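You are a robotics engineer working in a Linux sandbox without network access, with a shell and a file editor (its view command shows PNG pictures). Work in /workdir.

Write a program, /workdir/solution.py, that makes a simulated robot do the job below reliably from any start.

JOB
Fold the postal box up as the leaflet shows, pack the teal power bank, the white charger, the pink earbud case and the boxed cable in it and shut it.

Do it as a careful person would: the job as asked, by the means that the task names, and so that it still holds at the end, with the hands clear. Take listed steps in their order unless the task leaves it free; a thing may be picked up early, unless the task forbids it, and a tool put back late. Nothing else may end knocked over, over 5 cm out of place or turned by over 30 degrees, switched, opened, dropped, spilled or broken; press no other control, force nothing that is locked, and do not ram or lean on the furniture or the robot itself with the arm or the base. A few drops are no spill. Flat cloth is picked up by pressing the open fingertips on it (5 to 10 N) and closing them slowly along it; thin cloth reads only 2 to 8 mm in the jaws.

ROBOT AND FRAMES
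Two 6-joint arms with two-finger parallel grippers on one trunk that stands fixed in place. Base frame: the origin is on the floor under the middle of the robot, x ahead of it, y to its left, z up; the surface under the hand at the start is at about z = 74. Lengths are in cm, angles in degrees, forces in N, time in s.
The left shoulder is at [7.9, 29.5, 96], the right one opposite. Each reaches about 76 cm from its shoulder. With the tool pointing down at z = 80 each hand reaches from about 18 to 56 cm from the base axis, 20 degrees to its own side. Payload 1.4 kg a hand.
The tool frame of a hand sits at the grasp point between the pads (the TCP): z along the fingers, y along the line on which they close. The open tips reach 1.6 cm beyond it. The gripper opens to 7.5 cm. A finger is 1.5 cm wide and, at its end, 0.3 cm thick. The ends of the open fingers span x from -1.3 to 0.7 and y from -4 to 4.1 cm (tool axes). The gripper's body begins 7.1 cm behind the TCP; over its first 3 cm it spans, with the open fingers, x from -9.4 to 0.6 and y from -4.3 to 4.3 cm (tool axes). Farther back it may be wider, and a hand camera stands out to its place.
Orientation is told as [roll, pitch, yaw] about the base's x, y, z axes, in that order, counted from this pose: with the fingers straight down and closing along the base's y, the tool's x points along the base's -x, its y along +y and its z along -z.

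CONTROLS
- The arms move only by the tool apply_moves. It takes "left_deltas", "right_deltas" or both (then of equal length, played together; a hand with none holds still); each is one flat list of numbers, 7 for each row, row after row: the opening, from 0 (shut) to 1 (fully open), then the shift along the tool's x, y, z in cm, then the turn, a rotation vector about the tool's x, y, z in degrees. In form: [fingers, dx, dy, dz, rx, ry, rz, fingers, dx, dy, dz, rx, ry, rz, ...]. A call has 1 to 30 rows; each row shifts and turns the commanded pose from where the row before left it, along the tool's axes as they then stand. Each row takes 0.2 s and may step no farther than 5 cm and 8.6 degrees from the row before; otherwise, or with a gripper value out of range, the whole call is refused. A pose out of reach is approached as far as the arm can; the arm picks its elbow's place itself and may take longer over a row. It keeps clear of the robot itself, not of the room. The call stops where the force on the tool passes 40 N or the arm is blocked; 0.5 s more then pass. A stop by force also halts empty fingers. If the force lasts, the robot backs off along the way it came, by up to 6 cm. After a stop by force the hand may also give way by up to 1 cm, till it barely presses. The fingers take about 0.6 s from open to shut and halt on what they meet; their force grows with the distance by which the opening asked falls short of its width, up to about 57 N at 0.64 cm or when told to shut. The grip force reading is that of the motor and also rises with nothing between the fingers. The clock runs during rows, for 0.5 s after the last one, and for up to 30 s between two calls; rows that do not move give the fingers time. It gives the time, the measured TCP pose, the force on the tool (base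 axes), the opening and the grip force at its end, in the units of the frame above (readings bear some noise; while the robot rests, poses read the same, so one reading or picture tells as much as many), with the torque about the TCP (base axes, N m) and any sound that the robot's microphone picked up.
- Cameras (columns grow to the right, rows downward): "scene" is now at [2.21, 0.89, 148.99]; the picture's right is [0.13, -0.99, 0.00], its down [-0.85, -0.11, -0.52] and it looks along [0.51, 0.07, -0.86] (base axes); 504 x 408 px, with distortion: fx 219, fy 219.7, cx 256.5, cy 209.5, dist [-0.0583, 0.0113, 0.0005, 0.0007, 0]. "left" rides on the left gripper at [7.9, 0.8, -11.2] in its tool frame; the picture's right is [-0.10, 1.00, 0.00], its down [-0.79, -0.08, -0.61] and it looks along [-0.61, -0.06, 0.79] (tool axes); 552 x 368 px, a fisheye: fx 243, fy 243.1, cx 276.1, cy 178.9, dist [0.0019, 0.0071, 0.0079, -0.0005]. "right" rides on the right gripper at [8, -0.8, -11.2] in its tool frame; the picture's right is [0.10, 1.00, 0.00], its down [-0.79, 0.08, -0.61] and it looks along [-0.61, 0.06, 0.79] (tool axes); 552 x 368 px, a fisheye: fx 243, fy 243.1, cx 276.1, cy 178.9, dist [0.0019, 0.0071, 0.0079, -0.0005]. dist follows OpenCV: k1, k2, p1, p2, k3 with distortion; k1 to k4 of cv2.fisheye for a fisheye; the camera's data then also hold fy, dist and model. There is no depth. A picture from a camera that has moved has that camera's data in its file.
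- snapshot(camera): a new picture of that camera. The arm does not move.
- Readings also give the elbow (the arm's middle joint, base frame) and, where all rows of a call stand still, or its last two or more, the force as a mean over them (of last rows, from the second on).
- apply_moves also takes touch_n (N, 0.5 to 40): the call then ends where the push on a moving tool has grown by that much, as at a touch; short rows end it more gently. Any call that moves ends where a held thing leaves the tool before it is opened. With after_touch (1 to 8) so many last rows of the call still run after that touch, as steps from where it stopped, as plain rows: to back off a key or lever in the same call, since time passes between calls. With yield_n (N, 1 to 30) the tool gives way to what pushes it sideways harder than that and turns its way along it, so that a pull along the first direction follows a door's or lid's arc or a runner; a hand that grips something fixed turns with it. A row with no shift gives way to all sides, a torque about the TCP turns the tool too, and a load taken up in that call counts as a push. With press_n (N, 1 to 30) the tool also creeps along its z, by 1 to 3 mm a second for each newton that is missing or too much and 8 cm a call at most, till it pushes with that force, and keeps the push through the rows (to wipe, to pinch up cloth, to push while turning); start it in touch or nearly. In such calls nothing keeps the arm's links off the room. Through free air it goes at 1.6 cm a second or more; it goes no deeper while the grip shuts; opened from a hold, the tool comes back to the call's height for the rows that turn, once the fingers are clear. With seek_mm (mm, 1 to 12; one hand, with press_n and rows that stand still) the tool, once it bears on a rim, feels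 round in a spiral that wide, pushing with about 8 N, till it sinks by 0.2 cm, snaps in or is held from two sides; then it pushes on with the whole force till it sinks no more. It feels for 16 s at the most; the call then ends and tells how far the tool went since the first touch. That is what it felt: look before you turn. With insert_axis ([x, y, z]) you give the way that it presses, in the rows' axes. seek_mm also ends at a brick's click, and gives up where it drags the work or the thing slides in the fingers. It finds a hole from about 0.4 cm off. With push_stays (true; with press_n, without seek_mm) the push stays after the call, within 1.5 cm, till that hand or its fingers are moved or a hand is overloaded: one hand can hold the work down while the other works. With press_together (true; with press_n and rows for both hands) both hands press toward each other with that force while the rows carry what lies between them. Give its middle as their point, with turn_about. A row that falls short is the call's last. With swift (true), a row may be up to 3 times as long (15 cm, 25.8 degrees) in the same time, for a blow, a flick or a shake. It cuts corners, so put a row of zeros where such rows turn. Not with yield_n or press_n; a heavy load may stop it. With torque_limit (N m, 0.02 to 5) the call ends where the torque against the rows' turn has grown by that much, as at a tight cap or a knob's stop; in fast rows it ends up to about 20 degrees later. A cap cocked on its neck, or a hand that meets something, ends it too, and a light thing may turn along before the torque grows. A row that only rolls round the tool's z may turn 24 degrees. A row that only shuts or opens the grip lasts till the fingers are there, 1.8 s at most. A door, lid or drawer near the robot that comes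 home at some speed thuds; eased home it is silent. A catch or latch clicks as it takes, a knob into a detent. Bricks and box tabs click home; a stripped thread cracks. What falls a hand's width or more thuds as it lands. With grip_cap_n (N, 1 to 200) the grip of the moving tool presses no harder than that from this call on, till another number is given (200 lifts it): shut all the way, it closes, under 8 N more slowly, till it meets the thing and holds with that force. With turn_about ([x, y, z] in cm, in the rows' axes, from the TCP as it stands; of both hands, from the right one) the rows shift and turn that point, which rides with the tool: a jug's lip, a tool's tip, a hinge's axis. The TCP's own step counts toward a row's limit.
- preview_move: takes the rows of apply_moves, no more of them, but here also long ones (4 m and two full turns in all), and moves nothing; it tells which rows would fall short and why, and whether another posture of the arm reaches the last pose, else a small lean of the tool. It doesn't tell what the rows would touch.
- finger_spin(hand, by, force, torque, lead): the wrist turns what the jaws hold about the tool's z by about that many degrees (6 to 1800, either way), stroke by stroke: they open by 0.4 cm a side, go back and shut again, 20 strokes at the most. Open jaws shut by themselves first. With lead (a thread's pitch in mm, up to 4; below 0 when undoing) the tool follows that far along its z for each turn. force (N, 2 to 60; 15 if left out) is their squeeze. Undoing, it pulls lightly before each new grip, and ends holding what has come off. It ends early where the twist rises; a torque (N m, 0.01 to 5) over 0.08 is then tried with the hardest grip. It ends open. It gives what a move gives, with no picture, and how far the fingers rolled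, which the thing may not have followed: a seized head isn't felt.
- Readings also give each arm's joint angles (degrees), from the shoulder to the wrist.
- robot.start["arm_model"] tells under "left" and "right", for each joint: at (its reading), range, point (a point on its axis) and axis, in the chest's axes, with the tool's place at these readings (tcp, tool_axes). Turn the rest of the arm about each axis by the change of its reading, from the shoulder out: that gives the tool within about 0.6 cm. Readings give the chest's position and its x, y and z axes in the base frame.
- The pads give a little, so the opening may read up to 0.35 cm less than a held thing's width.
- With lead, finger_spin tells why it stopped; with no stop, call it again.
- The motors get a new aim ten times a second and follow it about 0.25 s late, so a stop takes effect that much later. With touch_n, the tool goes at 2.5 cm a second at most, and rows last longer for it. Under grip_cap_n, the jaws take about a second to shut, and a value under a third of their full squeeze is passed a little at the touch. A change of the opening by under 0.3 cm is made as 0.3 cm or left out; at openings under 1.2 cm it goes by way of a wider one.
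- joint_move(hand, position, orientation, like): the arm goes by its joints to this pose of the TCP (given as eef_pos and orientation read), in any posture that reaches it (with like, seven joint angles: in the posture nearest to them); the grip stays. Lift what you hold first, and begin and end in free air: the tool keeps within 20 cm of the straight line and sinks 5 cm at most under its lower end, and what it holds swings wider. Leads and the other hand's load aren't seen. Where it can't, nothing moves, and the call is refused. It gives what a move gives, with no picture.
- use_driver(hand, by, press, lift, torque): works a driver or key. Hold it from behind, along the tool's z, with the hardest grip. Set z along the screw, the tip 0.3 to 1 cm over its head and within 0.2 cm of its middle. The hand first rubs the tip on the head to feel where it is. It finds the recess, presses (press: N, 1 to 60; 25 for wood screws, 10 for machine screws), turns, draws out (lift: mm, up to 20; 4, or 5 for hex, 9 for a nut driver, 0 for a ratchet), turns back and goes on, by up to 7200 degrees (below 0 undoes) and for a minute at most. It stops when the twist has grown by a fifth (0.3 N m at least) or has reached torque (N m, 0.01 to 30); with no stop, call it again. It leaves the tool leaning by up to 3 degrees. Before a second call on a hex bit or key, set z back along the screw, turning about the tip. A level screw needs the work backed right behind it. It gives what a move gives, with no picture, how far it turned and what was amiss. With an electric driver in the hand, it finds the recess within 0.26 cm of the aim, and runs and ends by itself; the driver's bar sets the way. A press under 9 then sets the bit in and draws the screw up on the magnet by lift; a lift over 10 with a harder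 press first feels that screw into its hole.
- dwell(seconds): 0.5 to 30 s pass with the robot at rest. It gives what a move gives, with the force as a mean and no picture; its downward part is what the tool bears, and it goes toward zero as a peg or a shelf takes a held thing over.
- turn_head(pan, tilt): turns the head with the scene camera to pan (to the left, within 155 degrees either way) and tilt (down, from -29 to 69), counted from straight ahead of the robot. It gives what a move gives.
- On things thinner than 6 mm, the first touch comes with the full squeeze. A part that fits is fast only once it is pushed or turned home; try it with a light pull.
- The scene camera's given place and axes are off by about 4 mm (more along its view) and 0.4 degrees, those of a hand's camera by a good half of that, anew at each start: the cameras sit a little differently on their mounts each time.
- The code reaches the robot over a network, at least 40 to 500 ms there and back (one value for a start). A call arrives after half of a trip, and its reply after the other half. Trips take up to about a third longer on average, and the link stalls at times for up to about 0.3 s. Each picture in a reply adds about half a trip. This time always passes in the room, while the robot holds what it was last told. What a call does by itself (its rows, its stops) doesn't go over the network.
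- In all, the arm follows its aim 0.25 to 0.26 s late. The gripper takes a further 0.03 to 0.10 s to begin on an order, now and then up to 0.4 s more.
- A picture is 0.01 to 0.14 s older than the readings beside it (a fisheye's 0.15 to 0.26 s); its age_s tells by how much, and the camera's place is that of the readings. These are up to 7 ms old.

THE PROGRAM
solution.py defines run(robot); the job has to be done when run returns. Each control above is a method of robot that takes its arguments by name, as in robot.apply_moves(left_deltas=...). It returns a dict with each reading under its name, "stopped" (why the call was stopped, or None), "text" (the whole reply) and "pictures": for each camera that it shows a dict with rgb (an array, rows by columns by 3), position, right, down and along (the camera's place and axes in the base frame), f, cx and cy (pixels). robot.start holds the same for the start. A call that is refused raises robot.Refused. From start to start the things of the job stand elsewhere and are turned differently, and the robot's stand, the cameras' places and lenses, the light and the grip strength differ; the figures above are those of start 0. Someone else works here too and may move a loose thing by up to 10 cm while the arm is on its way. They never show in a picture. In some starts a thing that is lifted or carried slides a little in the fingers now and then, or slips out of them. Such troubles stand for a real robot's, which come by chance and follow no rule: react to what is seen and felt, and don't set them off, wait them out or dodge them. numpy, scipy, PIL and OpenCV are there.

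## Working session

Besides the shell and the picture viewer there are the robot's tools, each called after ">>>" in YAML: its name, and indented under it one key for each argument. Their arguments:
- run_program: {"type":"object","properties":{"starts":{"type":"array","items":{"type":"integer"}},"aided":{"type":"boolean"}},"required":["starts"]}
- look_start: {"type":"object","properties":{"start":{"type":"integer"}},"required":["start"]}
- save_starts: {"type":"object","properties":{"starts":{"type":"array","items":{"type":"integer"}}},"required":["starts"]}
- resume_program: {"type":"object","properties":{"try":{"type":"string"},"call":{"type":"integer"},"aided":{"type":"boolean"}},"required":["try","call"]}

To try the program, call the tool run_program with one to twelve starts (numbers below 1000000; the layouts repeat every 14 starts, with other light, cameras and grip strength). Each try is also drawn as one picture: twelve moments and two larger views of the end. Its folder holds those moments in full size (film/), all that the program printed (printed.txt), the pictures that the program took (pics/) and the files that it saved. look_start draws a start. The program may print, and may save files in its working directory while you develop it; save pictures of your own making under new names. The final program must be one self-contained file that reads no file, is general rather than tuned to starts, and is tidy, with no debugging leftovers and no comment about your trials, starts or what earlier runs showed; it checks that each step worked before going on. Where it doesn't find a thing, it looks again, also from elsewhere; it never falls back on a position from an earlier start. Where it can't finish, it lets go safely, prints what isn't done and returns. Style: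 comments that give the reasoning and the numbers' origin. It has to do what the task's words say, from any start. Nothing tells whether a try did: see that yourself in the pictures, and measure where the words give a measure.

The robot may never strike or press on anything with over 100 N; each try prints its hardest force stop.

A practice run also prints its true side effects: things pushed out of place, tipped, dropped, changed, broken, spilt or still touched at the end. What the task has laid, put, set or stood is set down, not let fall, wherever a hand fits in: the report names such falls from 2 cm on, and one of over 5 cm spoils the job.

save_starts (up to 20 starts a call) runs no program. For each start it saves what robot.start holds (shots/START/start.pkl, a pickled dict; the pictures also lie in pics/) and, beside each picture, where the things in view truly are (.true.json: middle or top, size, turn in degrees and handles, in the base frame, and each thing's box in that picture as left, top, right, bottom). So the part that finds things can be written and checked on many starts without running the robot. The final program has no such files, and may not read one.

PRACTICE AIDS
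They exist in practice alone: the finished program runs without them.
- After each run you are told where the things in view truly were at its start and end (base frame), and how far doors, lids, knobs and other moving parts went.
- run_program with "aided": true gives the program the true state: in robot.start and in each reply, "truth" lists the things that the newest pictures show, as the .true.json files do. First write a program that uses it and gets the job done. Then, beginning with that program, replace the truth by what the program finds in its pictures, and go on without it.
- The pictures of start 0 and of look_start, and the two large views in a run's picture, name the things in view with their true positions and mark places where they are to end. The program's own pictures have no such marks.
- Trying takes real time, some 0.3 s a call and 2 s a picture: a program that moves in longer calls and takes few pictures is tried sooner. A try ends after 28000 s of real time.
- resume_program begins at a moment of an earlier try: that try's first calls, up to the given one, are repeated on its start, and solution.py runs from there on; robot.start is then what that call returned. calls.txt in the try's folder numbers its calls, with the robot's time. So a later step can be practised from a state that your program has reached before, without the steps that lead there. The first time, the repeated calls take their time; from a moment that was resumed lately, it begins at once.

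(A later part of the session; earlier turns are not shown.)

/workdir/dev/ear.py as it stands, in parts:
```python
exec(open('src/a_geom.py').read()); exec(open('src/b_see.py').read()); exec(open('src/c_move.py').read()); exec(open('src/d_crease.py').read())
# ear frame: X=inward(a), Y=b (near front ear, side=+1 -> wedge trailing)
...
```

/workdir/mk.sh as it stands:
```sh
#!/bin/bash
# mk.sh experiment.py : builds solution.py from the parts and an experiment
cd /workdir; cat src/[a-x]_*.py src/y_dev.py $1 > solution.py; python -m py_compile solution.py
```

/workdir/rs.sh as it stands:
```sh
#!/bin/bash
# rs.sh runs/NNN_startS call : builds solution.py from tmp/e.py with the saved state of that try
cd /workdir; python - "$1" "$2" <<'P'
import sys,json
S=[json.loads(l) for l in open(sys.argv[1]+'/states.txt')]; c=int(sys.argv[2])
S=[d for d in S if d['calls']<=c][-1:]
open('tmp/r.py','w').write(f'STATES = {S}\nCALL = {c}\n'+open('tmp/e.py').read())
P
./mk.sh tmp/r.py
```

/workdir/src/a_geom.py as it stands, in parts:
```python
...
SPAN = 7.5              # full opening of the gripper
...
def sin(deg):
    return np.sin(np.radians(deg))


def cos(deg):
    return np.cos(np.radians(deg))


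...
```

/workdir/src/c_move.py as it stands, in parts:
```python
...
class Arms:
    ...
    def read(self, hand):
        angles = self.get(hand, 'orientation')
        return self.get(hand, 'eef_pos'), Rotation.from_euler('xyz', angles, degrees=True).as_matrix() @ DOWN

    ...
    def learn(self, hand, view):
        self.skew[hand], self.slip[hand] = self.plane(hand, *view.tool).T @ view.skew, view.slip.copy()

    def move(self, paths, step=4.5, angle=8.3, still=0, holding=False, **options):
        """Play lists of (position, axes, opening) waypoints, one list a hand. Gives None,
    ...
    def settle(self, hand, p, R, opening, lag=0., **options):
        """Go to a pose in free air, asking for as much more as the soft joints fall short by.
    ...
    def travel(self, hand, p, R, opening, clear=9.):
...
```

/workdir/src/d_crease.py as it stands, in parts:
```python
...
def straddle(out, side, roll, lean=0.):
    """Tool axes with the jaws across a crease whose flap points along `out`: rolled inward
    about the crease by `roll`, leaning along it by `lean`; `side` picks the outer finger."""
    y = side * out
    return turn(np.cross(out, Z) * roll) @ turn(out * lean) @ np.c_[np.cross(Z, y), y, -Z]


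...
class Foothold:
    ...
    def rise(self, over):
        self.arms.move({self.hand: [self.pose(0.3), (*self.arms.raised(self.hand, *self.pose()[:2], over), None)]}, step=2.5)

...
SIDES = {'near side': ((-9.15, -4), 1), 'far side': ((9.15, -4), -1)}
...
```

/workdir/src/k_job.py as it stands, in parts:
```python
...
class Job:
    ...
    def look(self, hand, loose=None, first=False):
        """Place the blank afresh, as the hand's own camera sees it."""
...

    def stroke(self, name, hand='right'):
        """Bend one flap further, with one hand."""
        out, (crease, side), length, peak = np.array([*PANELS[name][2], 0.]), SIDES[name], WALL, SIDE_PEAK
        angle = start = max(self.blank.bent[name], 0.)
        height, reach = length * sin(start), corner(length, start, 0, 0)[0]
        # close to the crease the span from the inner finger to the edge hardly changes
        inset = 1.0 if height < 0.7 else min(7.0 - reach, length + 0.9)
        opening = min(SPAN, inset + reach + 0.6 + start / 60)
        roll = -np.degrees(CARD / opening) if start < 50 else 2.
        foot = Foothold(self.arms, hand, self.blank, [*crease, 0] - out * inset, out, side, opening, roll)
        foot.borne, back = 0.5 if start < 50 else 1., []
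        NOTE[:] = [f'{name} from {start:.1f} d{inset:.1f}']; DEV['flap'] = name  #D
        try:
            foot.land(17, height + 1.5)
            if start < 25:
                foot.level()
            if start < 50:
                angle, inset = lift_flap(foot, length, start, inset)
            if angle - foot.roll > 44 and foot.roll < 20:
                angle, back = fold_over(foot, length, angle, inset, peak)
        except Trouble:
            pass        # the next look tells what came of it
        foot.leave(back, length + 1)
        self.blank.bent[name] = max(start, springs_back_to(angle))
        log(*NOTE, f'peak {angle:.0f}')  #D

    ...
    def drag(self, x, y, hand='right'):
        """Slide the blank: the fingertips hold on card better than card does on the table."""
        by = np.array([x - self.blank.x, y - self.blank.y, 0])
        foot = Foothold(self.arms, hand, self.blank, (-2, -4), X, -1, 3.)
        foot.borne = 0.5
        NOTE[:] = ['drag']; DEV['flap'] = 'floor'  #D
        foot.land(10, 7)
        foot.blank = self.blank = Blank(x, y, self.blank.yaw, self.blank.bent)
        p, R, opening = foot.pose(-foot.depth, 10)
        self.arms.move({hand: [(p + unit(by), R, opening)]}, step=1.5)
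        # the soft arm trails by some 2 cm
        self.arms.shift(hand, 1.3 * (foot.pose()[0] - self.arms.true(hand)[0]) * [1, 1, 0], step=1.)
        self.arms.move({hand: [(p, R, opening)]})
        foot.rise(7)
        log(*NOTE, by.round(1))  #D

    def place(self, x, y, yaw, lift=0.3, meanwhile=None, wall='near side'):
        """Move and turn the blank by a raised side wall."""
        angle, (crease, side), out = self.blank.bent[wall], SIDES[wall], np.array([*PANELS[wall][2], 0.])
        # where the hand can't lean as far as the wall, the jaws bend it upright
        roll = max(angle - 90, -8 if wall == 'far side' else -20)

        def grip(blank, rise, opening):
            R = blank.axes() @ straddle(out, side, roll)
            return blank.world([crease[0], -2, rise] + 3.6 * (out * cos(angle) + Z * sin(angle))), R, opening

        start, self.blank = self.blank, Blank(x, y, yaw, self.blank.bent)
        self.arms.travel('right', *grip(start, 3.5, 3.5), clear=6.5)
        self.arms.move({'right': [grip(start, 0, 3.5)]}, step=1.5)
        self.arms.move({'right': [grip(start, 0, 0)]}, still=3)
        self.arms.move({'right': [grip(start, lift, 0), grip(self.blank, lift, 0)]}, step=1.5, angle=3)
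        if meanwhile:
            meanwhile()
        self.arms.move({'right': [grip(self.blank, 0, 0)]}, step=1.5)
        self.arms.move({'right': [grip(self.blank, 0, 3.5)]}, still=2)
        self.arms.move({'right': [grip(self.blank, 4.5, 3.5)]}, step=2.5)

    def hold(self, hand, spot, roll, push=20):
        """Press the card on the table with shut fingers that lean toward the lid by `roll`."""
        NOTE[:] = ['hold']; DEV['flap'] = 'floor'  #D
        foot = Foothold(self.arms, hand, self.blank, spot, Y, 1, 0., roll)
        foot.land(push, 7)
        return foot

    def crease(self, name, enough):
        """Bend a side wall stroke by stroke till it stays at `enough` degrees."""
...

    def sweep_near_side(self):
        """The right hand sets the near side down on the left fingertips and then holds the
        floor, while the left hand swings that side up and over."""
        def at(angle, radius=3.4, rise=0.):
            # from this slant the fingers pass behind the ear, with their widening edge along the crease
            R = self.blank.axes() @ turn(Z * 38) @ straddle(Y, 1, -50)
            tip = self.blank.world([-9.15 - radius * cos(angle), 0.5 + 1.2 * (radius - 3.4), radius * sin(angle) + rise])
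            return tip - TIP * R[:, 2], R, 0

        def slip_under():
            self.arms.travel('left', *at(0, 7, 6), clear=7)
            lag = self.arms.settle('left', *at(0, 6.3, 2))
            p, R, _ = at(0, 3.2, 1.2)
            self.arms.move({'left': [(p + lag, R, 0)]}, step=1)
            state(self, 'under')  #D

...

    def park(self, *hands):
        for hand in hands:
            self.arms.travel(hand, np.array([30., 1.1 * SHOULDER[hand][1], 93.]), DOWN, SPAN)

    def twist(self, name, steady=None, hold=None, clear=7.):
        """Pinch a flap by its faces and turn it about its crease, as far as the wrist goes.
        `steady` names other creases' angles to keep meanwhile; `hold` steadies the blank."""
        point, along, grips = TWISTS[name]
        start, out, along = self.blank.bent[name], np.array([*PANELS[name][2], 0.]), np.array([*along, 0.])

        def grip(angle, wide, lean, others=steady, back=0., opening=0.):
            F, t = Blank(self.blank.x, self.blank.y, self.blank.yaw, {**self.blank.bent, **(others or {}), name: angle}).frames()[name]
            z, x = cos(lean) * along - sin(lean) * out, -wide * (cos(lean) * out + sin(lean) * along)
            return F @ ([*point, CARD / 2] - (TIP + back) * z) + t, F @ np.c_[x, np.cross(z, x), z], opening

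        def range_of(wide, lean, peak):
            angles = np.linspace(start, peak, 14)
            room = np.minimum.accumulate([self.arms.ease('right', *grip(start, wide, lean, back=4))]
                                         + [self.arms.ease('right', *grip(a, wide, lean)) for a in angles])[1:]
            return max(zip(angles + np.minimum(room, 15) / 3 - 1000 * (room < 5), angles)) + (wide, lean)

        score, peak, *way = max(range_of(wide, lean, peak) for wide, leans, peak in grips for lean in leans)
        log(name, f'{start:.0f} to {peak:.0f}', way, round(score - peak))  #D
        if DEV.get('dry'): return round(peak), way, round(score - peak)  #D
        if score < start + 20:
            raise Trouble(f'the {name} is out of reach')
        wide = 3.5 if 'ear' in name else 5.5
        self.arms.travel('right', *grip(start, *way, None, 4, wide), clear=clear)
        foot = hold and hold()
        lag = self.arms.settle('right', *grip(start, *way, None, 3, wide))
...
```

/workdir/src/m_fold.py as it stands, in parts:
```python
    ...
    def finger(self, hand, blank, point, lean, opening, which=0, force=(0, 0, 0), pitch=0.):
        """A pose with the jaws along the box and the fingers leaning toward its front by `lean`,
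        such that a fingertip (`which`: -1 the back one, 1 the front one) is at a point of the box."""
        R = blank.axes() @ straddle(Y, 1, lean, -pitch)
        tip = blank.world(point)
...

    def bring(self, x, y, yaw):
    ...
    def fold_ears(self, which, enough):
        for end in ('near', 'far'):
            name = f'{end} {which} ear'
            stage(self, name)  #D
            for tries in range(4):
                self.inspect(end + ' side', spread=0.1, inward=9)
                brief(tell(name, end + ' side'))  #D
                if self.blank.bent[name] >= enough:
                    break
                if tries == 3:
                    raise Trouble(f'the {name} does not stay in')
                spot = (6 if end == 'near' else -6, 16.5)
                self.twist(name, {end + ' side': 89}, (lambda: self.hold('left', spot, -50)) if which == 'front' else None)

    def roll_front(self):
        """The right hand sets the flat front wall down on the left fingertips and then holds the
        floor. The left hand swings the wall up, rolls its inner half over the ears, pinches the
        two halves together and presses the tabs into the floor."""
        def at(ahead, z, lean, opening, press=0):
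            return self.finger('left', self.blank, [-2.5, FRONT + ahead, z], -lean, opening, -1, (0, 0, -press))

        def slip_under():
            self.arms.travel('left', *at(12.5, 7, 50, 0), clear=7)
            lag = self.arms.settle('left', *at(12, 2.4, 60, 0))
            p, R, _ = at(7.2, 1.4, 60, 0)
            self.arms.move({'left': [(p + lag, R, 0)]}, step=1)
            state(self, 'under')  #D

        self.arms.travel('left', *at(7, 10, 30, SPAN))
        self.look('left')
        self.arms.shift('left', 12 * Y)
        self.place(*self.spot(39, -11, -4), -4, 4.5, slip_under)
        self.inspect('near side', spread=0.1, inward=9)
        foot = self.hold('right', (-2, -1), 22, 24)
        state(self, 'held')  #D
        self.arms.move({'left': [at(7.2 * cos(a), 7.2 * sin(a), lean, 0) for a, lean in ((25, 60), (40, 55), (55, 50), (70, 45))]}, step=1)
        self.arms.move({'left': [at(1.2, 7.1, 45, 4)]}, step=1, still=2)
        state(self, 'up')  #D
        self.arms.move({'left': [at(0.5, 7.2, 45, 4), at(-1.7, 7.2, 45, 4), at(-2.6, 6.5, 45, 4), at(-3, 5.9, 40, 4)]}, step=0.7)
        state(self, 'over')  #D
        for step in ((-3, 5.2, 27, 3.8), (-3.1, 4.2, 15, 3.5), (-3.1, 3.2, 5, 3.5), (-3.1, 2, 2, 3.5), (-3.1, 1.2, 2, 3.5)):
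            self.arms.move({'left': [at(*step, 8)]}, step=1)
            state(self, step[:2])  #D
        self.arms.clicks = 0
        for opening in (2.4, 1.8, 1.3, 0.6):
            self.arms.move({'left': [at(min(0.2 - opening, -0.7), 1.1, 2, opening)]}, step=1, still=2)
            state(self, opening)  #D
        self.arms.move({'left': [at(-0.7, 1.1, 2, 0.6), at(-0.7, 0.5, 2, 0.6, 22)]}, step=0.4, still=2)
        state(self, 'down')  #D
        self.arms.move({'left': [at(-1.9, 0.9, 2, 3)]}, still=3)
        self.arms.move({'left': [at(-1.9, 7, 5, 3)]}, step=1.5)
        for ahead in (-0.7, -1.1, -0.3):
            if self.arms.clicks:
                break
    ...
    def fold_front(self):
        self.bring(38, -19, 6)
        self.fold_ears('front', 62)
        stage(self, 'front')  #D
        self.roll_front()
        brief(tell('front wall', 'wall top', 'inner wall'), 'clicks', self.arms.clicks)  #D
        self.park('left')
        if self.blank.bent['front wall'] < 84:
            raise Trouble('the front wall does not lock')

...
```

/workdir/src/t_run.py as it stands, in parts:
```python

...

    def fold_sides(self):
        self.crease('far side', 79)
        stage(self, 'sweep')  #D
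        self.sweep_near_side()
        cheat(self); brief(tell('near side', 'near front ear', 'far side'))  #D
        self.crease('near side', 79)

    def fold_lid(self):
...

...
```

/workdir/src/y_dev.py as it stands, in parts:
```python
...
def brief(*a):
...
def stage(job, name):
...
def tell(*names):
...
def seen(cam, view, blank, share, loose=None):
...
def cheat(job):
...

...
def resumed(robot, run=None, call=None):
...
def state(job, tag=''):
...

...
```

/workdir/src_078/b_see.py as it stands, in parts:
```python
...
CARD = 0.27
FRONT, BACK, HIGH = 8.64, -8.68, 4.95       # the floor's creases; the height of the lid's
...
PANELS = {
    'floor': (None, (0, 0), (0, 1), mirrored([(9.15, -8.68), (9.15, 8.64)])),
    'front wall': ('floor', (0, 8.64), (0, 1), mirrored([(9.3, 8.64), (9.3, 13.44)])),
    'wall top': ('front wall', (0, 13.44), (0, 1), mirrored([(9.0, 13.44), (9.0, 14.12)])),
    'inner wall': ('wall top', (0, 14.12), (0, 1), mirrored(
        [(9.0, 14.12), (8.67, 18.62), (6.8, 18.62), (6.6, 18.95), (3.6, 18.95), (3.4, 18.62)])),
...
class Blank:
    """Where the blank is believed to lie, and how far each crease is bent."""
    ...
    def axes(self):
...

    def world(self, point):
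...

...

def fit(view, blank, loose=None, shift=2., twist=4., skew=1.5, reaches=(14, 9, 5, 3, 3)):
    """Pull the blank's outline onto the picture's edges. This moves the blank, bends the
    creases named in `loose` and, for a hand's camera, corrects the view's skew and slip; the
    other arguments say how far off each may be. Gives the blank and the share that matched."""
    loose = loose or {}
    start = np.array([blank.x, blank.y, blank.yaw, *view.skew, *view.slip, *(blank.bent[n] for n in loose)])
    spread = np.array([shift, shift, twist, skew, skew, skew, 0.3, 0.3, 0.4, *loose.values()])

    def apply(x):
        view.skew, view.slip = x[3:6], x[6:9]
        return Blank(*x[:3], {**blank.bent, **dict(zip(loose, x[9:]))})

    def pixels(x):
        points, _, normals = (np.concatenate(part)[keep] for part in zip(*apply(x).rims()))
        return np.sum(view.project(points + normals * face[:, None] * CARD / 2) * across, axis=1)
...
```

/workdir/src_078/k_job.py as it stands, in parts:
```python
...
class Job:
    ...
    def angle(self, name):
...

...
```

```bash
cd /workdir && python - <<'E'
import re
s=open('src/k_job.py').read()
a=s.index("    def place(self"); b=s.index("    def hold(self")
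s=s[:a]+'''    def take_side(self, wall='near side', lean=0., v=-2.):
        """Pinch a raised side wall with the right hand, which leans toward the lid by `lean`.
        Gives the hand's pose as a function of the blank's place and the wall's angle."""
        rest, (crease, side), out = self.blank.bent[wall], SIDES[wall], np.array([*PANELS[wall][2], 0.])

        def grip(blank, rise=0., opening=0., angle=rest):
            # where the hand can't lean as far as the wall, the jaws bend it upright
            R = blank.axes() @ straddle(out, side, max(angle - 90, -8 if wall == 'far side' else -20), lean * out[0])
            return blank.world([crease[0], v, rise] + 3.6 * (out * cos(angle) + Z * sin(angle))), R, opening

        self.arms.travel('right', *grip(self.blank, 3.5, 3.5), clear=6.5)
        self.arms.move({'right': [grip(self.blank, 0, 3.5)]}, step=1.5)
        self.arms.move({'right': [grip(self.blank)]}, still=3)
        return grip

    def release_side(self, grip):
        self.arms.move({'right': [grip(self.blank, 0, 3.5)]}, still=2)
        self.arms.move({'right': [grip(self.blank, 4.5, 3.5)]}, step=2.5)

    def place(self, x, y, yaw):
        """Move and turn the blank by its near side wall."""
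        grip, start = self.take_side(), self.blank
        self.blank = Blank(x, y, yaw, start.bent)
        self.arms.move({'right': [grip(start, 0.3), grip(self.blank, 0.3), grip(self.blank)]}, step=1.5, angle=3)
        self.release_side(grip)

'''+s[b:]
a=s.index("    def sweep_near_side"); b=s.index("    def park(self")
s=s[:a]+s[b:]
s=s.replace('''    def stroke(self, name, hand='right'):''','''    def align(self, hand):
        """Correct a hand's pose by the blank as the other hand has placed it."""
        view = self.arms.view(hand)
        blank, share = fit(view, self.blank, None, 0.01, 0.01, 4., (28, 20, 14, 9, 5, 3, 3), (1., 1., 0.5))
        seen(hand, view, blank, share)  #D
        self.arms.learn(hand, view)

    def stroke(self, name, hand='right'):''')
open('src/k_job.py','w').write(s)
s=open('src/b_see.py').read()
s=s.replace("reaches=(14, 9, 5, 3, 3)):\n    \"\"\"Pull","reaches=(14, 9, 5, 3, 3), slip=(0.3, 0.3, 0.4)):\n    \"\"\"Pull").replace("skew, skew, skew, 0.3, 0.3, 0.4, *loose","skew, skew, skew, *slip, *loose")
open('src/b_see.py','w').write(s)
s=open('src/t_run.py').read()
s=s.replace('''        stage(self, 'sweep')  #D
        self.sweep_near_side()
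        cheat(self); brief(tell('near side', 'near front ear', 'far side'))  #D
''','')
open('src/t_run.py','w').write(s)
s=open('src/m_fold.py').read()
a=s.index("        def slip_under():"); b=s.index("        for step in ((-3, 5.2")
s=s[:a]+'''        self.arms.travel('left', *at(7, 10, 30, SPAN))
        self.align('left')
        self.arms.move({'left': [at(13, 8, 50, 0)]})
        grip = self.take_side(lean=28, v=-3)
        self.arms.move({'right': [grip(self.blank, 4.5)]}, step=1.5)
        lag = self.arms.settle('left', *at(12, 2.4, 60, 0))
        p, R, _ = at(7.2, 1.4, 60, 0)
        self.arms.move({'left': [(p + lag, R, 0)]}, step=1)
        state(self, 'under')  #D
        self.arms.move({'right': [grip(self.blank, 0), grip(self.blank, -0.25, angle=91)]}, step=1.5)
        state(self, 'held')  #D
        self.arms.move({'left': [at(r * cos(a), r * sin(a), lean, 0) for r, a, lean in ((7.5, 25, 60), (8, 40, 55), (8.5, 55, 50), (9, 70, 45))]}, step=1)
        self.arms.move({'left': [at(1.5, 9.1, 45, 4)]}, step=1, still=2)
        state(self, 'up')  #D
        for step in ((0, 9.2), (-1.5, 8.9), (-2.8, 8.1), (-3.5, 6.9), (-3.4, 5.9)):
            self.arms.move({'left': [at(*step, 45, 4.3)]}, step=0.7)
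            state(self, step)  #D
'''+s[b:]
s=s.replace('''        foot.rise(7)
        cheat(self); state(self, 'free')  #D''','''        self.release_side(grip)
        cheat(self); state(self, 'free')  #D''')
s=s.replace('''        self.fold_ears('front', 62)
        stage(self, 'front')  #D''','''        self.fold_ears('front', 55)
        self.bring(39, -13, -2)
        stage(self, 'front')  #D''')
s=s.replace("self.twist(name, {end + ' side': 89}, (lambda: self.hold('left', spot, -50)) if which == 'front' else None)","self.twist(name, {end + ' side': 89}, (lambda: self.hold('left', spot, -50)) if which == 'front' else None, most=118 + 8 * tries if which == 'front' else 180)")
open('src/m_fold.py','w').write(s)
s=open('src/k_job.py').read()
s=s.replace("def twist(self, name, steady=None, hold=None, clear=7.):","def twist(self, name, steady=None, hold=None, clear=7., most=180.):").replace("max(range_of(wide, lean, peak) for","max(range_of(wide, lean, min(peak, most)) for")
open('src/k_job.py','w').write(s)
E
cat > tmp/e.py <<'E'
def run(robot):
    DEV.update(loud=True, steps=False, maxstops=4, maxcalls=CALL + 200)
    job = resumed(robot, call=CALL)
    try:
        job.fold_ears('front', 55)
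        job.bring(39, -13, -2)
        stage(job, 'front'); job.roll_front(); stage(job, 'end')
    except Trouble as e:
        print('TROUBLE', e)
E
./rs.sh runs/084_start9 343
```

```text
(no output)
```

>>> resume_program:
  try: "runs/084_start9"
  call: 343
  aided: true

```text
start 9: the program ran to its end; ended at 526 s after 159 calls; force stops 0; side effects: none; picture: runs/085_start9/film.png
truly, at the start (base frame, cm): postal box middle [44.7, -12.9, 74.1], turned 174.0 degrees; teal power bank middle [60.9, 16.0, 75.7], turned 163.0 degrees; postal box inside top [44.7, -13.1, 74.3], turned 174.0 degrees; white charger middle [53.3, 18.3, 75.7], turned 163.0 degrees; pink earbud case middle [46.2, 20.6, 75.7], turned 163.0 degrees; boxed cable middle [38.6, 23.0, 75.6], turned 163.0 degrees; postal box right side middle [33.2, -11.7, 74.1], turned to 0.0 degrees (shut 90.0, open 0.0); postal box right front ear middle [34.4, -0.5, 74.1], turned to -0.0 degrees (shut 90.0, open 0.0); work tray middle [49.8, 19.9, 74.3], turned 163.0 degrees; postal box right back ear middle [32.1, -22.7, 74.1], turned to 0.0 degrees (shut 90.0, open 0.0); postal box front wall middle [45.9, -1.9, 74.1], turned to -0.0 degrees (shut 90.0, open 0.0); postal box wall top middle [46.2, 0.8, 74.1], turned to -0.0 degrees (shut 90.0, open 0.0); postal box inner wall middle [46.5, 3.5, 74.1], turned to 0.0 degrees (shut 90.0, open 0.0); postal box back wall middle [43.6, -23.9, 74.1], turned to -0.0 degrees (shut 90.0, open 0.0); postal box right lid wing middle [31.9, -33.6, 74.1], turned to 0.0 degrees (shut 90.0, open 0.0); postal box left side middle [56.2, -14.1, 74.1], turned to 0.0 degrees (shut 90.0, open 0.0)
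truly, at the end (base frame, cm): postal box middle [39.3, -13.8, 74.1], turned 179.0 degrees; teal power bank middle [60.9, 16.0, 75.7], turned 163.0 degrees; postal box inside top [39.3, -14.0, 74.3], turned 179.0 degrees; white charger middle [53.3, 18.3, 75.7], turned 163.0 degrees; pink earbud case middle [46.2, 20.6, 75.7], turned 163.0 degrees; boxed cable middle [38.6, 23.0, 75.6], turned 163.0 degrees; postal box right side middle [29.7, -13.6, 76.5], turned to 78.2 degrees (shut 90.0, open 0.0); postal box inner wall middle [39.7, 2.2, 75.8], turned to -0.4 degrees (shut 90.0, open 0.0); postal box right back ear middle [29.4, -24.6, 76.5], turned to -0.4 degrees (shut 90.0, open 0.0); postal box wall top middle [39.6, 0.0, 74.4], turned to 33.9 degrees (shut 90.0, open 0.0); postal box front wall middle [39.6, -2.7, 74.2], turned to 0.1 degrees (shut 90.0, open 0.0); postal box right front ear middle [32.4, -3.9, 77.0], turned to 61.7 degrees (shut 90.0, open 0.0); postal box left front ear middle [46.7, -4.3, 77.0], turned to 61.7 degrees (shut 90.0, open 0.0); postal box back wall middle [39.1, -24.9, 74.1], turned to -0.0 degrees (shut 90.0, open 0.0); postal box left side middle [49.0, -14.0, 76.5], turned to 77.8 degrees (shut 90.0, open 0.0); postal box right lid wing middle [28.2, -35.5, 74.2], turned to 0.1 degrees (shut 90.0, open 0.0)
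truly, parts that move: postal box right side turns from 90 (shut) to 0 (open) degrees: 0 at the start, 0 to 138 on the way, 78.2 at the end; postal box right front ear turns from 90 (shut) to 0 (open) degrees: -0 at the start, -6.1 to 117.7 on the way, 61.7 at the end; postal box right back ear turns from 90 (shut) to 0 (open) degrees: 0 at the start, -6.1 to 1.1 on the way, -0.4 at the end; postal box front wall turns from 90 (shut) to 0 (open) degrees: -0 at the start, -3.9 to 3.9 on the way, 0.1 at the end; postal box wall top turns from 90 (shut) to 0 (open) degrees: -0 at the start, -0 to 34.1 on the way, 33.9 at the end; postal box inner wall turns from 90 (shut) to 0 (open) degrees: 0 at the start, -0.4 to 9 on the way, -0.4 at the end; postal box back wall turns from 90 (shut) to 0 (open) degrees: -0 at the start, -1.6 to 0.6 on the way, -0 at the end; postal box right lid wing turns from 90 (shut) to 0 (open) degrees: 0 at the start, 0 to 0.1 on the way, 0.1 at the end
== near front ear call 348
near front ear -0 to 118 [1, 10] 5
  peak 118,89 [-0. -1. -2.]
== far front ear call 374
far front ear -1 to 118 [-1, 0] 3
  peak 118,89 [0. 3. 1.]
== bring call 399
== front call 415
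under 1,0,0 | 69,78 | 62,62 [7.7 1.2] [-0.  3.  0.] w0.0 g46 [38.3, -15.2] 11
held 4,10,9 | 90,78 | 61,62 [7.6 1.2] [ 1.  4. -0.] w0.0 g47 [39.1, -14.3] 0
up -0,34,-0 | 89,78 | 62,62 [1.3 9. ] [-0.  1.  1.] w4.0 g0 [39.5, -13.9] 0
(0, 9.2) -0,34,-0 | 90,78 | 62,62 [-0.   8.9] [-0.  1.  0.] w4.0 g0
(-1.5, 8.9) -0,34,-0 | 90,78 | 62,62 [-1.6  8.6] [-1.  1.  0.] w4.0 g0
(-2.8, 8.1) -0,34,-0 | 90,78 | 62,62 [-2.8  7.8] [-1.  0.  0.] w4.0 g0
(-3.5, 6.9) -0,34,-0 | 90,78 | 62,62 [-3.5  6.6] [-0.  0.  1.] w4.0 g0
(-3.4, 5.9) -0,34,-0 | 90,78 | 62,62 [-3.5  5.7] [-0.  1.  0.] w4.0 g0
(-3, 5.2) -0,34,-0 | 90,78 | 62,62 [-2.7  4.2] [-2.  1.  1.] w4.0 g0
(-3.1, 4.2) -0,34,-0 | 90,78 | 62,62 [-2.8  3.4] [-2.  2. -0.] w3.5 g0
(-3.1, 3.2) -0,34,-0 | 90,78 | 62,62 [-2.9  2.5] [-1.  2. -0.] w3.5 g0
(-3.1, 2) -0,34,-0 | 90,78 | 62,62 [-3.   1.2] [-2.  2.  0.] w3.5 g0
(-3.1, 1.2) 0,34,-0 | 90,78 | 62,62 [-3.   0.8] [ 2. -2.  7.] w3.5 g0 [39.4, -14.0] 0
2.4 0,34,-0 | 90,78 | 62,62 [-2.4  0.8] [ 1. -1.  2.] w2.4 g0
1.8 0,34,-0 | 90,78 | 62,62 [-1.9  0.8] [ 1. -2.  2.] w1.8 g0
1.3 0,34,-0 | 90,78 | 62,62 [-1.4  0.8] [ 2. -2.  2.] w1.3 g0
0.6 0,34,-0 | 90,78 | 62,62 [-1.   0.8] [ 1. -2.  1.] w0.6 g0 [39.3, -14.0] 0
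down 0,34,-0 | 90,78 | 62,62 [-1.   0.4] [ 1. -0. 18.] w0.6 g0
press 0,34,-0 | 90,78 | 62,62 [-0.8  6.6] [ 3. -2. -0.] w0.0 g47 [39.3, -13.8] 0
press 0,34,-0 | 90,78 | 62,62 [-1.3  6.6] [-0.  0.  0.] w0.0 g46
press 0,34,-0 | 90,78 | 62,62 [-0.6  6.6] [ 1. -1. -1.] w0.0 g46
free 0,34,-0 | 78,78 | 62,62 [5.8 9.6] [ 1. -1. -0.] w7.5 g0
== end call 502
```

```bash
cd /workdir && python - <<'E'
s=open('src/m_fold.py').read()
a=s.index("    def roll_front(self):"); b=s.index("        for step in ((-3, 5.2")
s=s[:a]+'''    def at_front(self, ahead, z, lean, opening, press=0, which=-1):
        """The left hand, leaning away from the box, with a fingertip `ahead` of the front wall's foot."""
        return self.finger('left', self.blank, [-2.5, FRONT + ahead, z], -lean, opening, which, (0, 0, -press))

    def raise_front(self, grip):
        """The right hand lifts the blank so that the left jaws get round the inner wall. As a
        loose slot they keep the three panels in line while they swing them up."""
        def slot(angle, radius=7., opening=0.9):
            return self.at_front(radius * cos(angle), CARD / 2 + radius * sin(angle), 90 - angle, opening, which=0)

        self.arms.move({'right': [grip(self.blank, 4.5)]}, step=1.5)
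        lag = self.arms.settle('left', *self.at_front(12.5, 2, 60, 5, which=1))
        p, R, _ = self.at_front(7.9, 1.3, 60, 5, which=1)
        self.arms.move({'left': [(p + lag, R, 5)]}, step=1)
        state(self, 'under')  #D
        self.arms.move({'right': [grip(self.blank, 0), grip(self.blank, -0.25, angle=91)]}, step=1.5)
        self.arms.move({'left': [slot(30)]}, still=3)
        state(self, 'held')  #D
        self.arms.move({'left': [slot(angle) for angle in range(40, 91, 10)]}, step=1, still=2)
        state(self, 'up')  #D
        self.arms.move({'left': [slot(angle) for angle in range(80, 49, -10)] + [slot(50, 9, 3), slot(50, 13, 3)]}, step=1.5)
        self.blank.bent['front wall'] = 46.

    def roll_front(self):
        """The left hand rolls the wall's inner half over the ears, pinches the two halves together
        and presses the tabs into the floor, while the right hand holds the near side upright."""
        at = self.at_front
        self.arms.travel('left', *at(7, 10, 30, SPAN))
        self.align('left')
        self.arms.move({'left': [at(13, 9, 55, 5)]})
        grip = self.take_side(lean=28, v=-3)
        self.raise_front(grip)
        self.arms.move({'left': [at(9, 10, 40, SPAN)]})
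        cheat(self); right = self.blank  #D
        self.look('left')
        state(self, 'looked')  #D
        lag = self.arms.settle('left', *at(9, 6, 58, 4.3))
        self.arms.move({'left': [at(8.8 * cos(a), 8.8 * sin(a), lean, 4.3) for a, lean in ((42, 58), (55, 53), (70, 48))] + [at(1.5, 9.1, 45, 4.3)]}, step=1)
        state(self, 'up')  #D
        for step in ((0, 9.2), (-1.5, 8.9), (-2.8, 8.1), (-3.5, 6.9), (-3.4, 5.9)):
            self.arms.move({'left': [at(*step, 45, 4.3)]}, step=0.7)
            state(self, step)  #D
'''+s[b:]
s=s.replace('''        self.release_side(grip)
        cheat(self); state(self, 'free')''','''        self.blank = right
        self.release_side(grip)
        cheat(self); state(self, 'free')''')
open('src/m_fold.py','w').write(s)
E
cat > tmp/e.py <<'E'
def run(robot):
    DEV.update(loud=True, steps=False, maxstops=4, maxcalls=CALL + 200)
    job = resumed(robot, call=CALL); DEV['quiet'] = False
    try:
        stage(job, 'front'); job.roll_front(); stage(job, 'end')
    except Trouble as e:
        print('TROUBLE', e)
E
head -3 runs/085_start9/calls.txt | cut -c1-200; grep -c . runs/085_start9/calls.txt;  ./rs.sh runs/085_start9 415
```

```text
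1 1.8 s apply_moves
2 4.3 s apply_moves
3 4.4 s snapshot
502
```

>>> resume_program:
  try: "runs/085_start9"
  call: 415
  aided: true

```text
start 9: the program ran to its end; ended at 538 s after 103 calls; force stops 0; side effects: none; picture: runs/086_start9/film.png
truly, at the start (base frame, cm): postal box middle [44.7, -12.9, 74.1], turned 174.0 degrees; teal power bank middle [60.9, 16.0, 75.7], turned 163.0 degrees; postal box inside top [44.7, -13.1, 74.3], turned 174.0 degrees; white charger middle [53.3, 18.3, 75.7], turned 163.0 degrees; pink earbud case middle [46.2, 20.6, 75.7], turned 163.0 degrees; boxed cable middle [38.6, 23.0, 75.6], turned 163.0 degrees; postal box right side middle [33.2, -11.7, 74.1], turned to 0.0 degrees (shut 90.0, open 0.0); postal box right front ear middle [34.4, -0.5, 74.1], turned to -0.0 degrees (shut 90.0, open 0.0); work tray middle [49.8, 19.9, 74.3], turned 163.0 degrees; postal box right back ear middle [32.1, -22.7, 74.1], turned to 0.0 degrees (shut 90.0, open 0.0); postal box front wall middle [45.9, -1.9, 74.1], turned to -0.0 degrees (shut 90.0, open 0.0); postal box wall top middle [46.2, 0.8, 74.1], turned to -0.0 degrees (shut 90.0, open 0.0); postal box inner wall middle [46.5, 3.5, 74.1], turned to 0.0 degrees (shut 90.0, open 0.0); postal box back wall middle [43.6, -23.9, 74.1], turned to -0.0 degrees (shut 90.0, open 0.0); postal box right lid wing middle [31.9, -33.6, 74.1], turned to 0.0 degrees (shut 90.0, open 0.0); postal box left side middle [56.2, -14.1, 74.1], turned to 0.0 degrees (shut 90.0, open 0.0)
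truly, at the end (base frame, cm): postal box middle [39.3, -13.9, 74.2], turned 178.0 degrees; teal power bank middle [60.9, 16.0, 75.7], turned 163.0 degrees; postal box inside top [39.3, -14.1, 74.3], turned 178.0 degrees; white charger middle [53.3, 18.3, 75.7], turned 163.0 degrees; pink earbud case middle [46.2, 20.6, 75.7], turned 163.0 degrees; boxed cable middle [38.6, 23.0, 75.6], turned 163.0 degrees; postal box right side middle [29.7, -13.6, 76.5], turned to 78.0 degrees (shut 90.0, open 0.0); postal box right back ear middle [29.3, -24.6, 76.5], turned to -0.4 degrees (shut 90.0, open 0.0); postal box wall top middle [39.8, -0.8, 74.3], turned to 154.9 degrees (shut 90.0, open 0.0); postal box front wall middle [39.7, -2.8, 74.2], turned to -0.1 degrees (shut 90.0, open 0.0); postal box inner wall middle [39.7, -3.4, 74.6], turned to 22.2 degrees (shut 90.0, open 0.0); postal box right front ear middle [32.7, -6.2, 77.1], turned to 108.1 degrees (shut 90.0, open 0.0); postal box left front ear middle [47.5, -4.5, 77.4], turned to 61.9 degrees (shut 90.0, open 0.0); postal box back wall middle [38.9, -25.0, 74.2], turned to 0.0 degrees (shut 90.0, open 0.0); postal box right lid wing middle [28.0, -35.5, 74.2], turned to 0.1 degrees (shut 90.0, open 0.0); postal box left side middle [49.5, -14.3, 76.4], turned to 65.6 degrees (shut 90.0, open 0.0)
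truly, parts that move: postal box right side turns from 90 (shut) to 0 (open) degrees: 0 at the start, 0 to 91 on the way, 78 at the end; postal box right front ear turns from 90 (shut) to 0 (open) degrees: -0 at the start, -0.4 to 117.7 on the way, 108.1 at the end; postal box right back ear turns from 90 (shut) to 0 (open) degrees: 0 at the start, -0.4 to 0 on the way, -0.4 at the end; postal box front wall turns from 90 (shut) to 0 (open) degrees: -0 at the start, -3.9 to 4.9 on the way, -0.1 at the end; postal box wall top turns from 90 (shut) to 0 (open) degrees: -0 at the start, -0 to 157.9 on the way, 154.9 at the end; postal box inner wall turns from 90 (shut) to 0 (open) degrees: 0 at the start, -0.2 to 25.5 on the way, 22.2 at the end; postal box back wall turns from 90 (shut) to 0 (open) degrees: -0 at the start, -0.9 to 0.6 on the way, 0 at the end; postal box right lid wing turns from 90 (shut) to 0 (open) degrees: 0 at the start, 0 to 0.1 on the way, 0.1 at the end
== front call 420
  v1 l 0.88 at 39.3,-13.7,-2 err[-0. -0.  0.] [-0.4  0.4 -4.7] [-0.   0.8  0.1]
under 0,0,0 | 67,78 | 62,62 [5.3 5.7] [-1.  1.  1.] w5.0 g0 [38.9, -13.7] 11
held 5,15,12 | 90,78 | 62,62 [6.3 3.3] [ 1.  4. -3.] w1.1 g2 [39.4, -13.8] 0
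up 0,40,-0 | 90,78 | 62,62 [-0.5  7.2] [-1.  1.  0.] w1.0 g0 [39.6, -13.7] 1
  v2 l 0.80 at 39.3,-14.0,-2 err[-0.3 -0.3 -0.2] [-1.3 -0.  -4.6] [-0.   0.9  0.1]
looked 0,40,-0 | 90,78 | 62,62 [ 9.3 10.1] [-1. -0.  0.] w7.5 g0
up 5,74,6 | 90,78 | 62,62 [2.1 8.3] [ 0.  2. -2.] w4.3 g1 [39.6, -13.7] 0
(0, 9.2) 5,89,9 | 90,78 | 62,62 [0.5 8.8] [-0.  3.  0.] w4.3 g1 [39.6, -13.9] 0
(-1.5, 8.9) 5,106,9 | 90,78 | 62,65 [-1.   8.5] [-1.  3.  0.] w4.3 g1
(-2.8, 8.1) 4,113,9 | 91,78 | 64,72 [-1.9  8. ] [ 1. 11. 10.] w4.3 g1 [39.5, -14.2] 0
(-3.5, 6.9) 3,136,9 | 91,78 | 88,88 [-3.1  6.9] [1. 3. 2.] w4.3 g0 [39.4, -14.3] 0
(-3.4, 5.9) -0,147,9 | 91,78 | 92,92 [-3.3  6.1] [-0.  1.  4.] w4.3 g0
(-3, 5.2) -0,141,6 | 91,76 | 87,87 [-2.9  4.8] [-1.  0.  4.] w3.8 g0 [39.4, -14.2] 0
(-3.1, 4.2) -0,140,5 | 91,76 | 86,87 [-2.9  3.9] [-1.  2.  2.] w3.8 g0
(-3.1, 3.2) -0,143,6 | 91,76 | 88,88 [-3.   2.9] [-2.  2.  3.] w3.8 g0
(-3.1, 2) -0,154,6 | 91,76 | 96,95 [-3.2  2. ] [-1.  2.  6.] w3.8 g0
(-3.1, 1.2) -0,158,8 | 91,76 | 103,99 [-3.3  1.5] [-1.  0. 11.] w3.8 g0
2.4 -0,158,10 | 91,76 | 105,100 [-2.   1.5] [ 1. -1.  6.] w2.4 g0
1.8 -0,158,10 | 91,76 | 106,100 [-1.4  1.5] [ 3. -1.  7.] w1.8 g0
1.3 -0,158,10 | 91,76 | 106,100 [-1.   1.5] [-0.  1.  7.] w1.4 g9
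0.6 -0,158,10 | 91,76 | 106,101 [-1.   1.6] [-1.  1.  5.] w0.7 g3
down -0,154,26 | 91,76 | 112,62 [-1.   0.5] [ 2. -1. 20.] w0.7 g3
press -0,155,23 | 91,70 | 111,62 [-0.6  6.6] [-1.  1. -0.] w0.0 g46 [39.4, -14.0] 0
press -0,155,23 | 91,68 | 112,62 [-1.   6.7] [-1.  0. -0.] w0.0 g46
press -0,155,23 | 91,67 | 112,62 [-0.2  6.6] [-0.  1. -1.] w0.0 g46
free -0,155,22 | 78,66 | 108,62 [5.7 9.7] [ 2. -0.  0.] w7.5 g0 [39.3, -13.9] 0
== end call 518
```

```bash
cd /workdir && python - <<'E'
s=open('src/m_fold.py').read()
s=s.replace("""        self.arms.move({'right': [grip(self.blank, 0), grip(self.blank, -0.25, angle=91)]}, step=1.5)
        self.arms.move({'left': [slot(30)]}, still=3)""","""        # while the sides lean outward, the ears' tips stand high enough for the wall to push them in
        self.arms.move({'right': [grip(self.blank, 0), grip(self.blank, -0.2, angle=72)]}, step=1.5)
        self.arms.move({'left': [slot(30)]}, still=3)""")
s=s.replace("""        state(self, 'up')  #D
        self.arms.move({'left': [slot(angle) for angle in range(80""","""        state(self, 'up')  #D
        self.arms.move({'right': [grip(self.blank, -0.2, angle=91)]}, step=1.5)
        self.arms.move({'left': [slot(angle) for angle in range(80""")
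open('src/m_fold.py','w').write(s)
E
./rs.sh runs/085_start9 415
```

```text
(no output)
```

>>> resume_program:
  try: "runs/085_start9"
  call: 415
  aided: true

```text
start 9: the program ran to its end; ended at 542 s after 106 calls; force stops 0; side effects: none; picture: runs/087_start9/film.png
truly, at the start (base frame, cm): postal box middle [44.7, -12.9, 74.1], turned 174.0 degrees; teal power bank middle [60.9, 16.0, 75.7], turned 163.0 degrees; postal box inside top [44.7, -13.1, 74.3], turned 174.0 degrees; white charger middle [53.3, 18.3, 75.7], turned 163.0 degrees; pink earbud case middle [46.2, 20.6, 75.7], turned 163.0 degrees; boxed cable middle [38.6, 23.0, 75.6], turned 163.0 degrees; postal box right side middle [33.2, -11.7, 74.1], turned to 0.0 degrees (shut 90.0, open 0.0); postal box right front ear middle [34.4, -0.5, 74.1], turned to -0.0 degrees (shut 90.0, open 0.0); work tray middle [49.8, 19.9, 74.3], turned 163.0 degrees; postal box right back ear middle [32.1, -22.7, 74.1], turned to 0.0 degrees (shut 90.0, open 0.0); postal box front wall middle [45.9, -1.9, 74.1], turned to -0.0 degrees (shut 90.0, open 0.0); postal box wall top middle [46.2, 0.8, 74.1], turned to -0.0 degrees (shut 90.0, open 0.0); postal box inner wall middle [46.5, 3.5, 74.1], turned to 0.0 degrees (shut 90.0, open 0.0); postal box back wall middle [43.6, -23.9, 74.1], turned to -0.0 degrees (shut 90.0, open 0.0); postal box right lid wing middle [31.9, -33.6, 74.1], turned to 0.0 degrees (shut 90.0, open 0.0); postal box left side middle [56.2, -14.1, 74.1], turned to 0.0 degrees (shut 90.0, open 0.0)
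truly, at the end (base frame, cm): postal box middle [39.2, -13.7, 74.2], turned 178.0 degrees; teal power bank middle [60.9, 16.0, 75.7], turned 163.0 degrees; postal box inside top [39.2, -13.9, 74.3], turned 178.0 degrees; white charger middle [53.3, 18.3, 75.7], turned 163.0 degrees; pink earbud case middle [46.2, 20.6, 75.7], turned 163.0 degrees; boxed cable middle [38.6, 23.0, 75.6], turned 163.0 degrees; postal box right side middle [30.1, -13.4, 76.6], turned to 90.6 degrees (shut 90.0, open 0.0); postal box right back ear middle [29.7, -24.4, 76.6], turned to -0.4 degrees (shut 90.0, open 0.0); postal box wall top middle [39.5, -5.4, 79.1], turned to 70.2 degrees (shut 90.0, open 0.0); postal box front wall middle [39.6, -5.1, 76.6], turned to 89.6 degrees (shut 90.0, open 0.0); postal box inner wall middle [39.5, -5.8, 76.8], turned to 106.2 degrees (shut 90.0, open 0.0); postal box back wall middle [38.8, -24.8, 74.2], turned to -0.2 degrees (shut 90.0, open 0.0); postal box right lid wing middle [27.9, -35.3, 74.2], turned to 0.1 degrees (shut 90.0, open 0.0); postal box left side middle [48.5, -14.1, 76.6], turned to 88.3 degrees (shut 90.0, open 0.0); work tray middle [49.8, 19.9, 74.3], turned 163.0 degrees; postal box left back ear middle [48.1, -25.1, 76.6], turned to -0.9 degrees (shut 90.0, open 0.0)
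truly, parts that move: postal box right side turns from 90 (shut) to 0 (open) degrees: 0 at the start, 0 to 90.9 on the way, 90.6 at the end; postal box right front ear turns from 90 (shut) to 0 (open) degrees: -0 at the start, -0 to 90.2 on the way, 89.6 at the end; postal box right back ear turns from 90 (shut) to 0 (open) degrees: 0 at the start, -0.4 to 0 on the way, -0.4 at the end; postal box front wall turns from 90 (shut) to 0 (open) degrees: -0 at the start, -0 to 90.7 on the way, 89.6 at the end; postal box wall top turns from 90 (shut) to 0 (open) degrees: -0 at the start, -0 to 98.7 on the way, 70.2 at the end; postal box inner wall turns from 90 (shut) to 0 (open) degrees: 0 at the start, 0 to 109.7 on the way, 106.2 at the end; postal box back wall turns from 90 (shut) to 0 (open) degrees: -0 at the start, -0.6 to 0.8 on the way, -0.2 at the end; postal box right lid wing turns from 90 (shut) to 0 (open) degrees: 0 at the start, 0 to 0.1 on the way, 0.1 at the end
== front call 420
  v1 l 0.87 at 39.3,-13.7,-2 err[-0. -0.  0.] [-0.4  0.3 -4.6] [0.  0.9 0.2]
under 0,0,0 | 66,78 | 62,62 [5.4 5.8] [-2.  1.  0.] w5.0 g0 [38.9, -13.7] 12
held 14,7,6 | 74,78 | 62,62 [6.1 3.7] [-0.  3. -1.] w1.0 g1 [39.3, -13.6] 2
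up 74,7,6 | 72,68 | 84,83 [0.1 7. ] [ 4. -1. -0.] w1.0 g0 [39.4, -13.7] 0
  v2 l 0.42 at 39.2,-14.0,-3 err[-0.1 -0.2 -0.7] [-0.4 -0.2 -4.5] [0.  0.9 0.3]
looked 38,1,1 | 91,68 | 87,62 [ 9.3 10.1] [-1.  0. -0.] w7.5 g0 [39.4, -13.8] 0
up 76,4,2 | 91,67 | 89,83 [1.9 8.5] [ 1.  1. -2.] w4.2 g0
(0, 9.2) 87,4,3 | 91,67 | 90,88 [0.3 9. ] [-0.  1. -0.] w4.3 g0 [39.3, -13.8] 0
(-1.5, 8.9) 91,12,9 | 91,67 | 90,94 [-1.1  8.7] [-1.  4.  2.] w4.2 g0 [39.3, -13.9] 0
(-2.8, 8.1) 91,33,12 | 91,68 | 90,102 [-2.4  8.1] [0. 6. 3.] w4.2 g0 [39.3, -14.0] 0
(-3.5, 6.9) 91,56,12 | 91,76 | 90,110 [-3.2  7.1] [-1.  6.  5.] w4.3 g0
(-3.4, 5.9) 90,68,12 | 91,82 | 90,111 [-3.3  6.5] [0. 5. 8.] w4.3 g1
(-3, 5.2) 90,94,10 | 91,90 | 90,93 [-3.1  5.2] [-0.  2.  6.] w3.8 g1
(-3.1, 4.2) 91,99,16 | 91,90 | 90,91 [-3.3  4.5] [-1.  2.  8.] w3.8 g1
(-3.1, 3.2) 90,99,31 | 91,90 | 90,90 [-3.7  3.3] [-1.  2.  6.] w3.8 g1
(-3.1, 2) 90,98,45 | 91,90 | 90,90 [-3.7  2. ] [-1.  1.  4.] w3.8 g1
(-3.1, 1.2) 90,97,44 | 91,90 | 90,90 [-3.7  1.1] [-1.  1.  2.] w3.8 g2 [39.2, -13.7] 0
2.4 89,89,74 | 91,89 | 90,90 [-2.5  1.1] [ 2. -3. -0.] w2.3 g4 [39.3, -13.7] 0
1.8 89,74,96 | 91,89 | 90,90 [-1.8  1.1] [ 2. -3.  1.] w1.6 g6
1.3 90,70,109 | 91,88 | 90,90 [-1.2  1.1] [1. 0. 0.] w1.3 g0 [39.2, -13.7] 0
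0.6 90,70,110 | 91,88 | 90,90 [-1.   1.1] [ 2. -2.  1.] w0.9 g28
down 90,72,109 | 91,88 | 90,90 [-0.8  0.6] [-0. -1. 21.] w0.9 g29
press 90,70,107 | 91,88 | 90,90 [-0.8  6.9] [-1.  2.  0.] w0.0 g46
press 90,70,107 | 91,88 | 90,90 [-1.1  6.7] [-0.  0. -1.] w0.0 g46 [39.3, -13.7] 0
press 90,70,106 | 91,88 | 90,90 [-0.3  6.7] [-0.  0. -0.] w0.0 g46
free 90,70,106 | 91,88 | 90,90 [5.7 9.8] [ 0. -1. -0.] w7.5 g0 [39.2, -13.7] 0
== end call 521
```

```bash
cd /workdir; grep -l "HEARD" runs/*/printed.txt runs/*/detail.txt | tr '\n' ' '; for f in $(grep -l "HEARD.*click" runs/*/printed.txt runs/*/detail.txt | tail -3); do echo "## $f"; grep -B4 -A3 "HEARD.*click" $f | cut -c1-140 | head -12; done; ls runs/087_start9 runs/087_start9/film | head -40
```

```text
runs/061_start0/printed.txt ## runs/061_start0/printed.txt
   HEARD heard: click, click
5.2 90,81,98 | 89,89 | 90,90 [-0.5  5.5] [ 3. -1.  4.] w0.0 g44 [37.8, -18.6] 0

4.6 90,81,98 | 89,89 | 90,90 [-0.6  5.4] [ 3. -2. 10.] w0.0 g44
runs/087_start9:
calls.txt
detail.txt
film
film.png
pics
printed.txt
solution.py
states.txt
v001.jpg
v001.pkl
v002.jpg
v002.pkl

runs/087_start9/film:
00_455s.png
01_455s.png
02_455s.png
03_456s.png
04_482s.png
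05_484s.png
06_484s.png
07_510s.png
08_538s.png
09_541s.png
10_541s.png
11_542s.png
```

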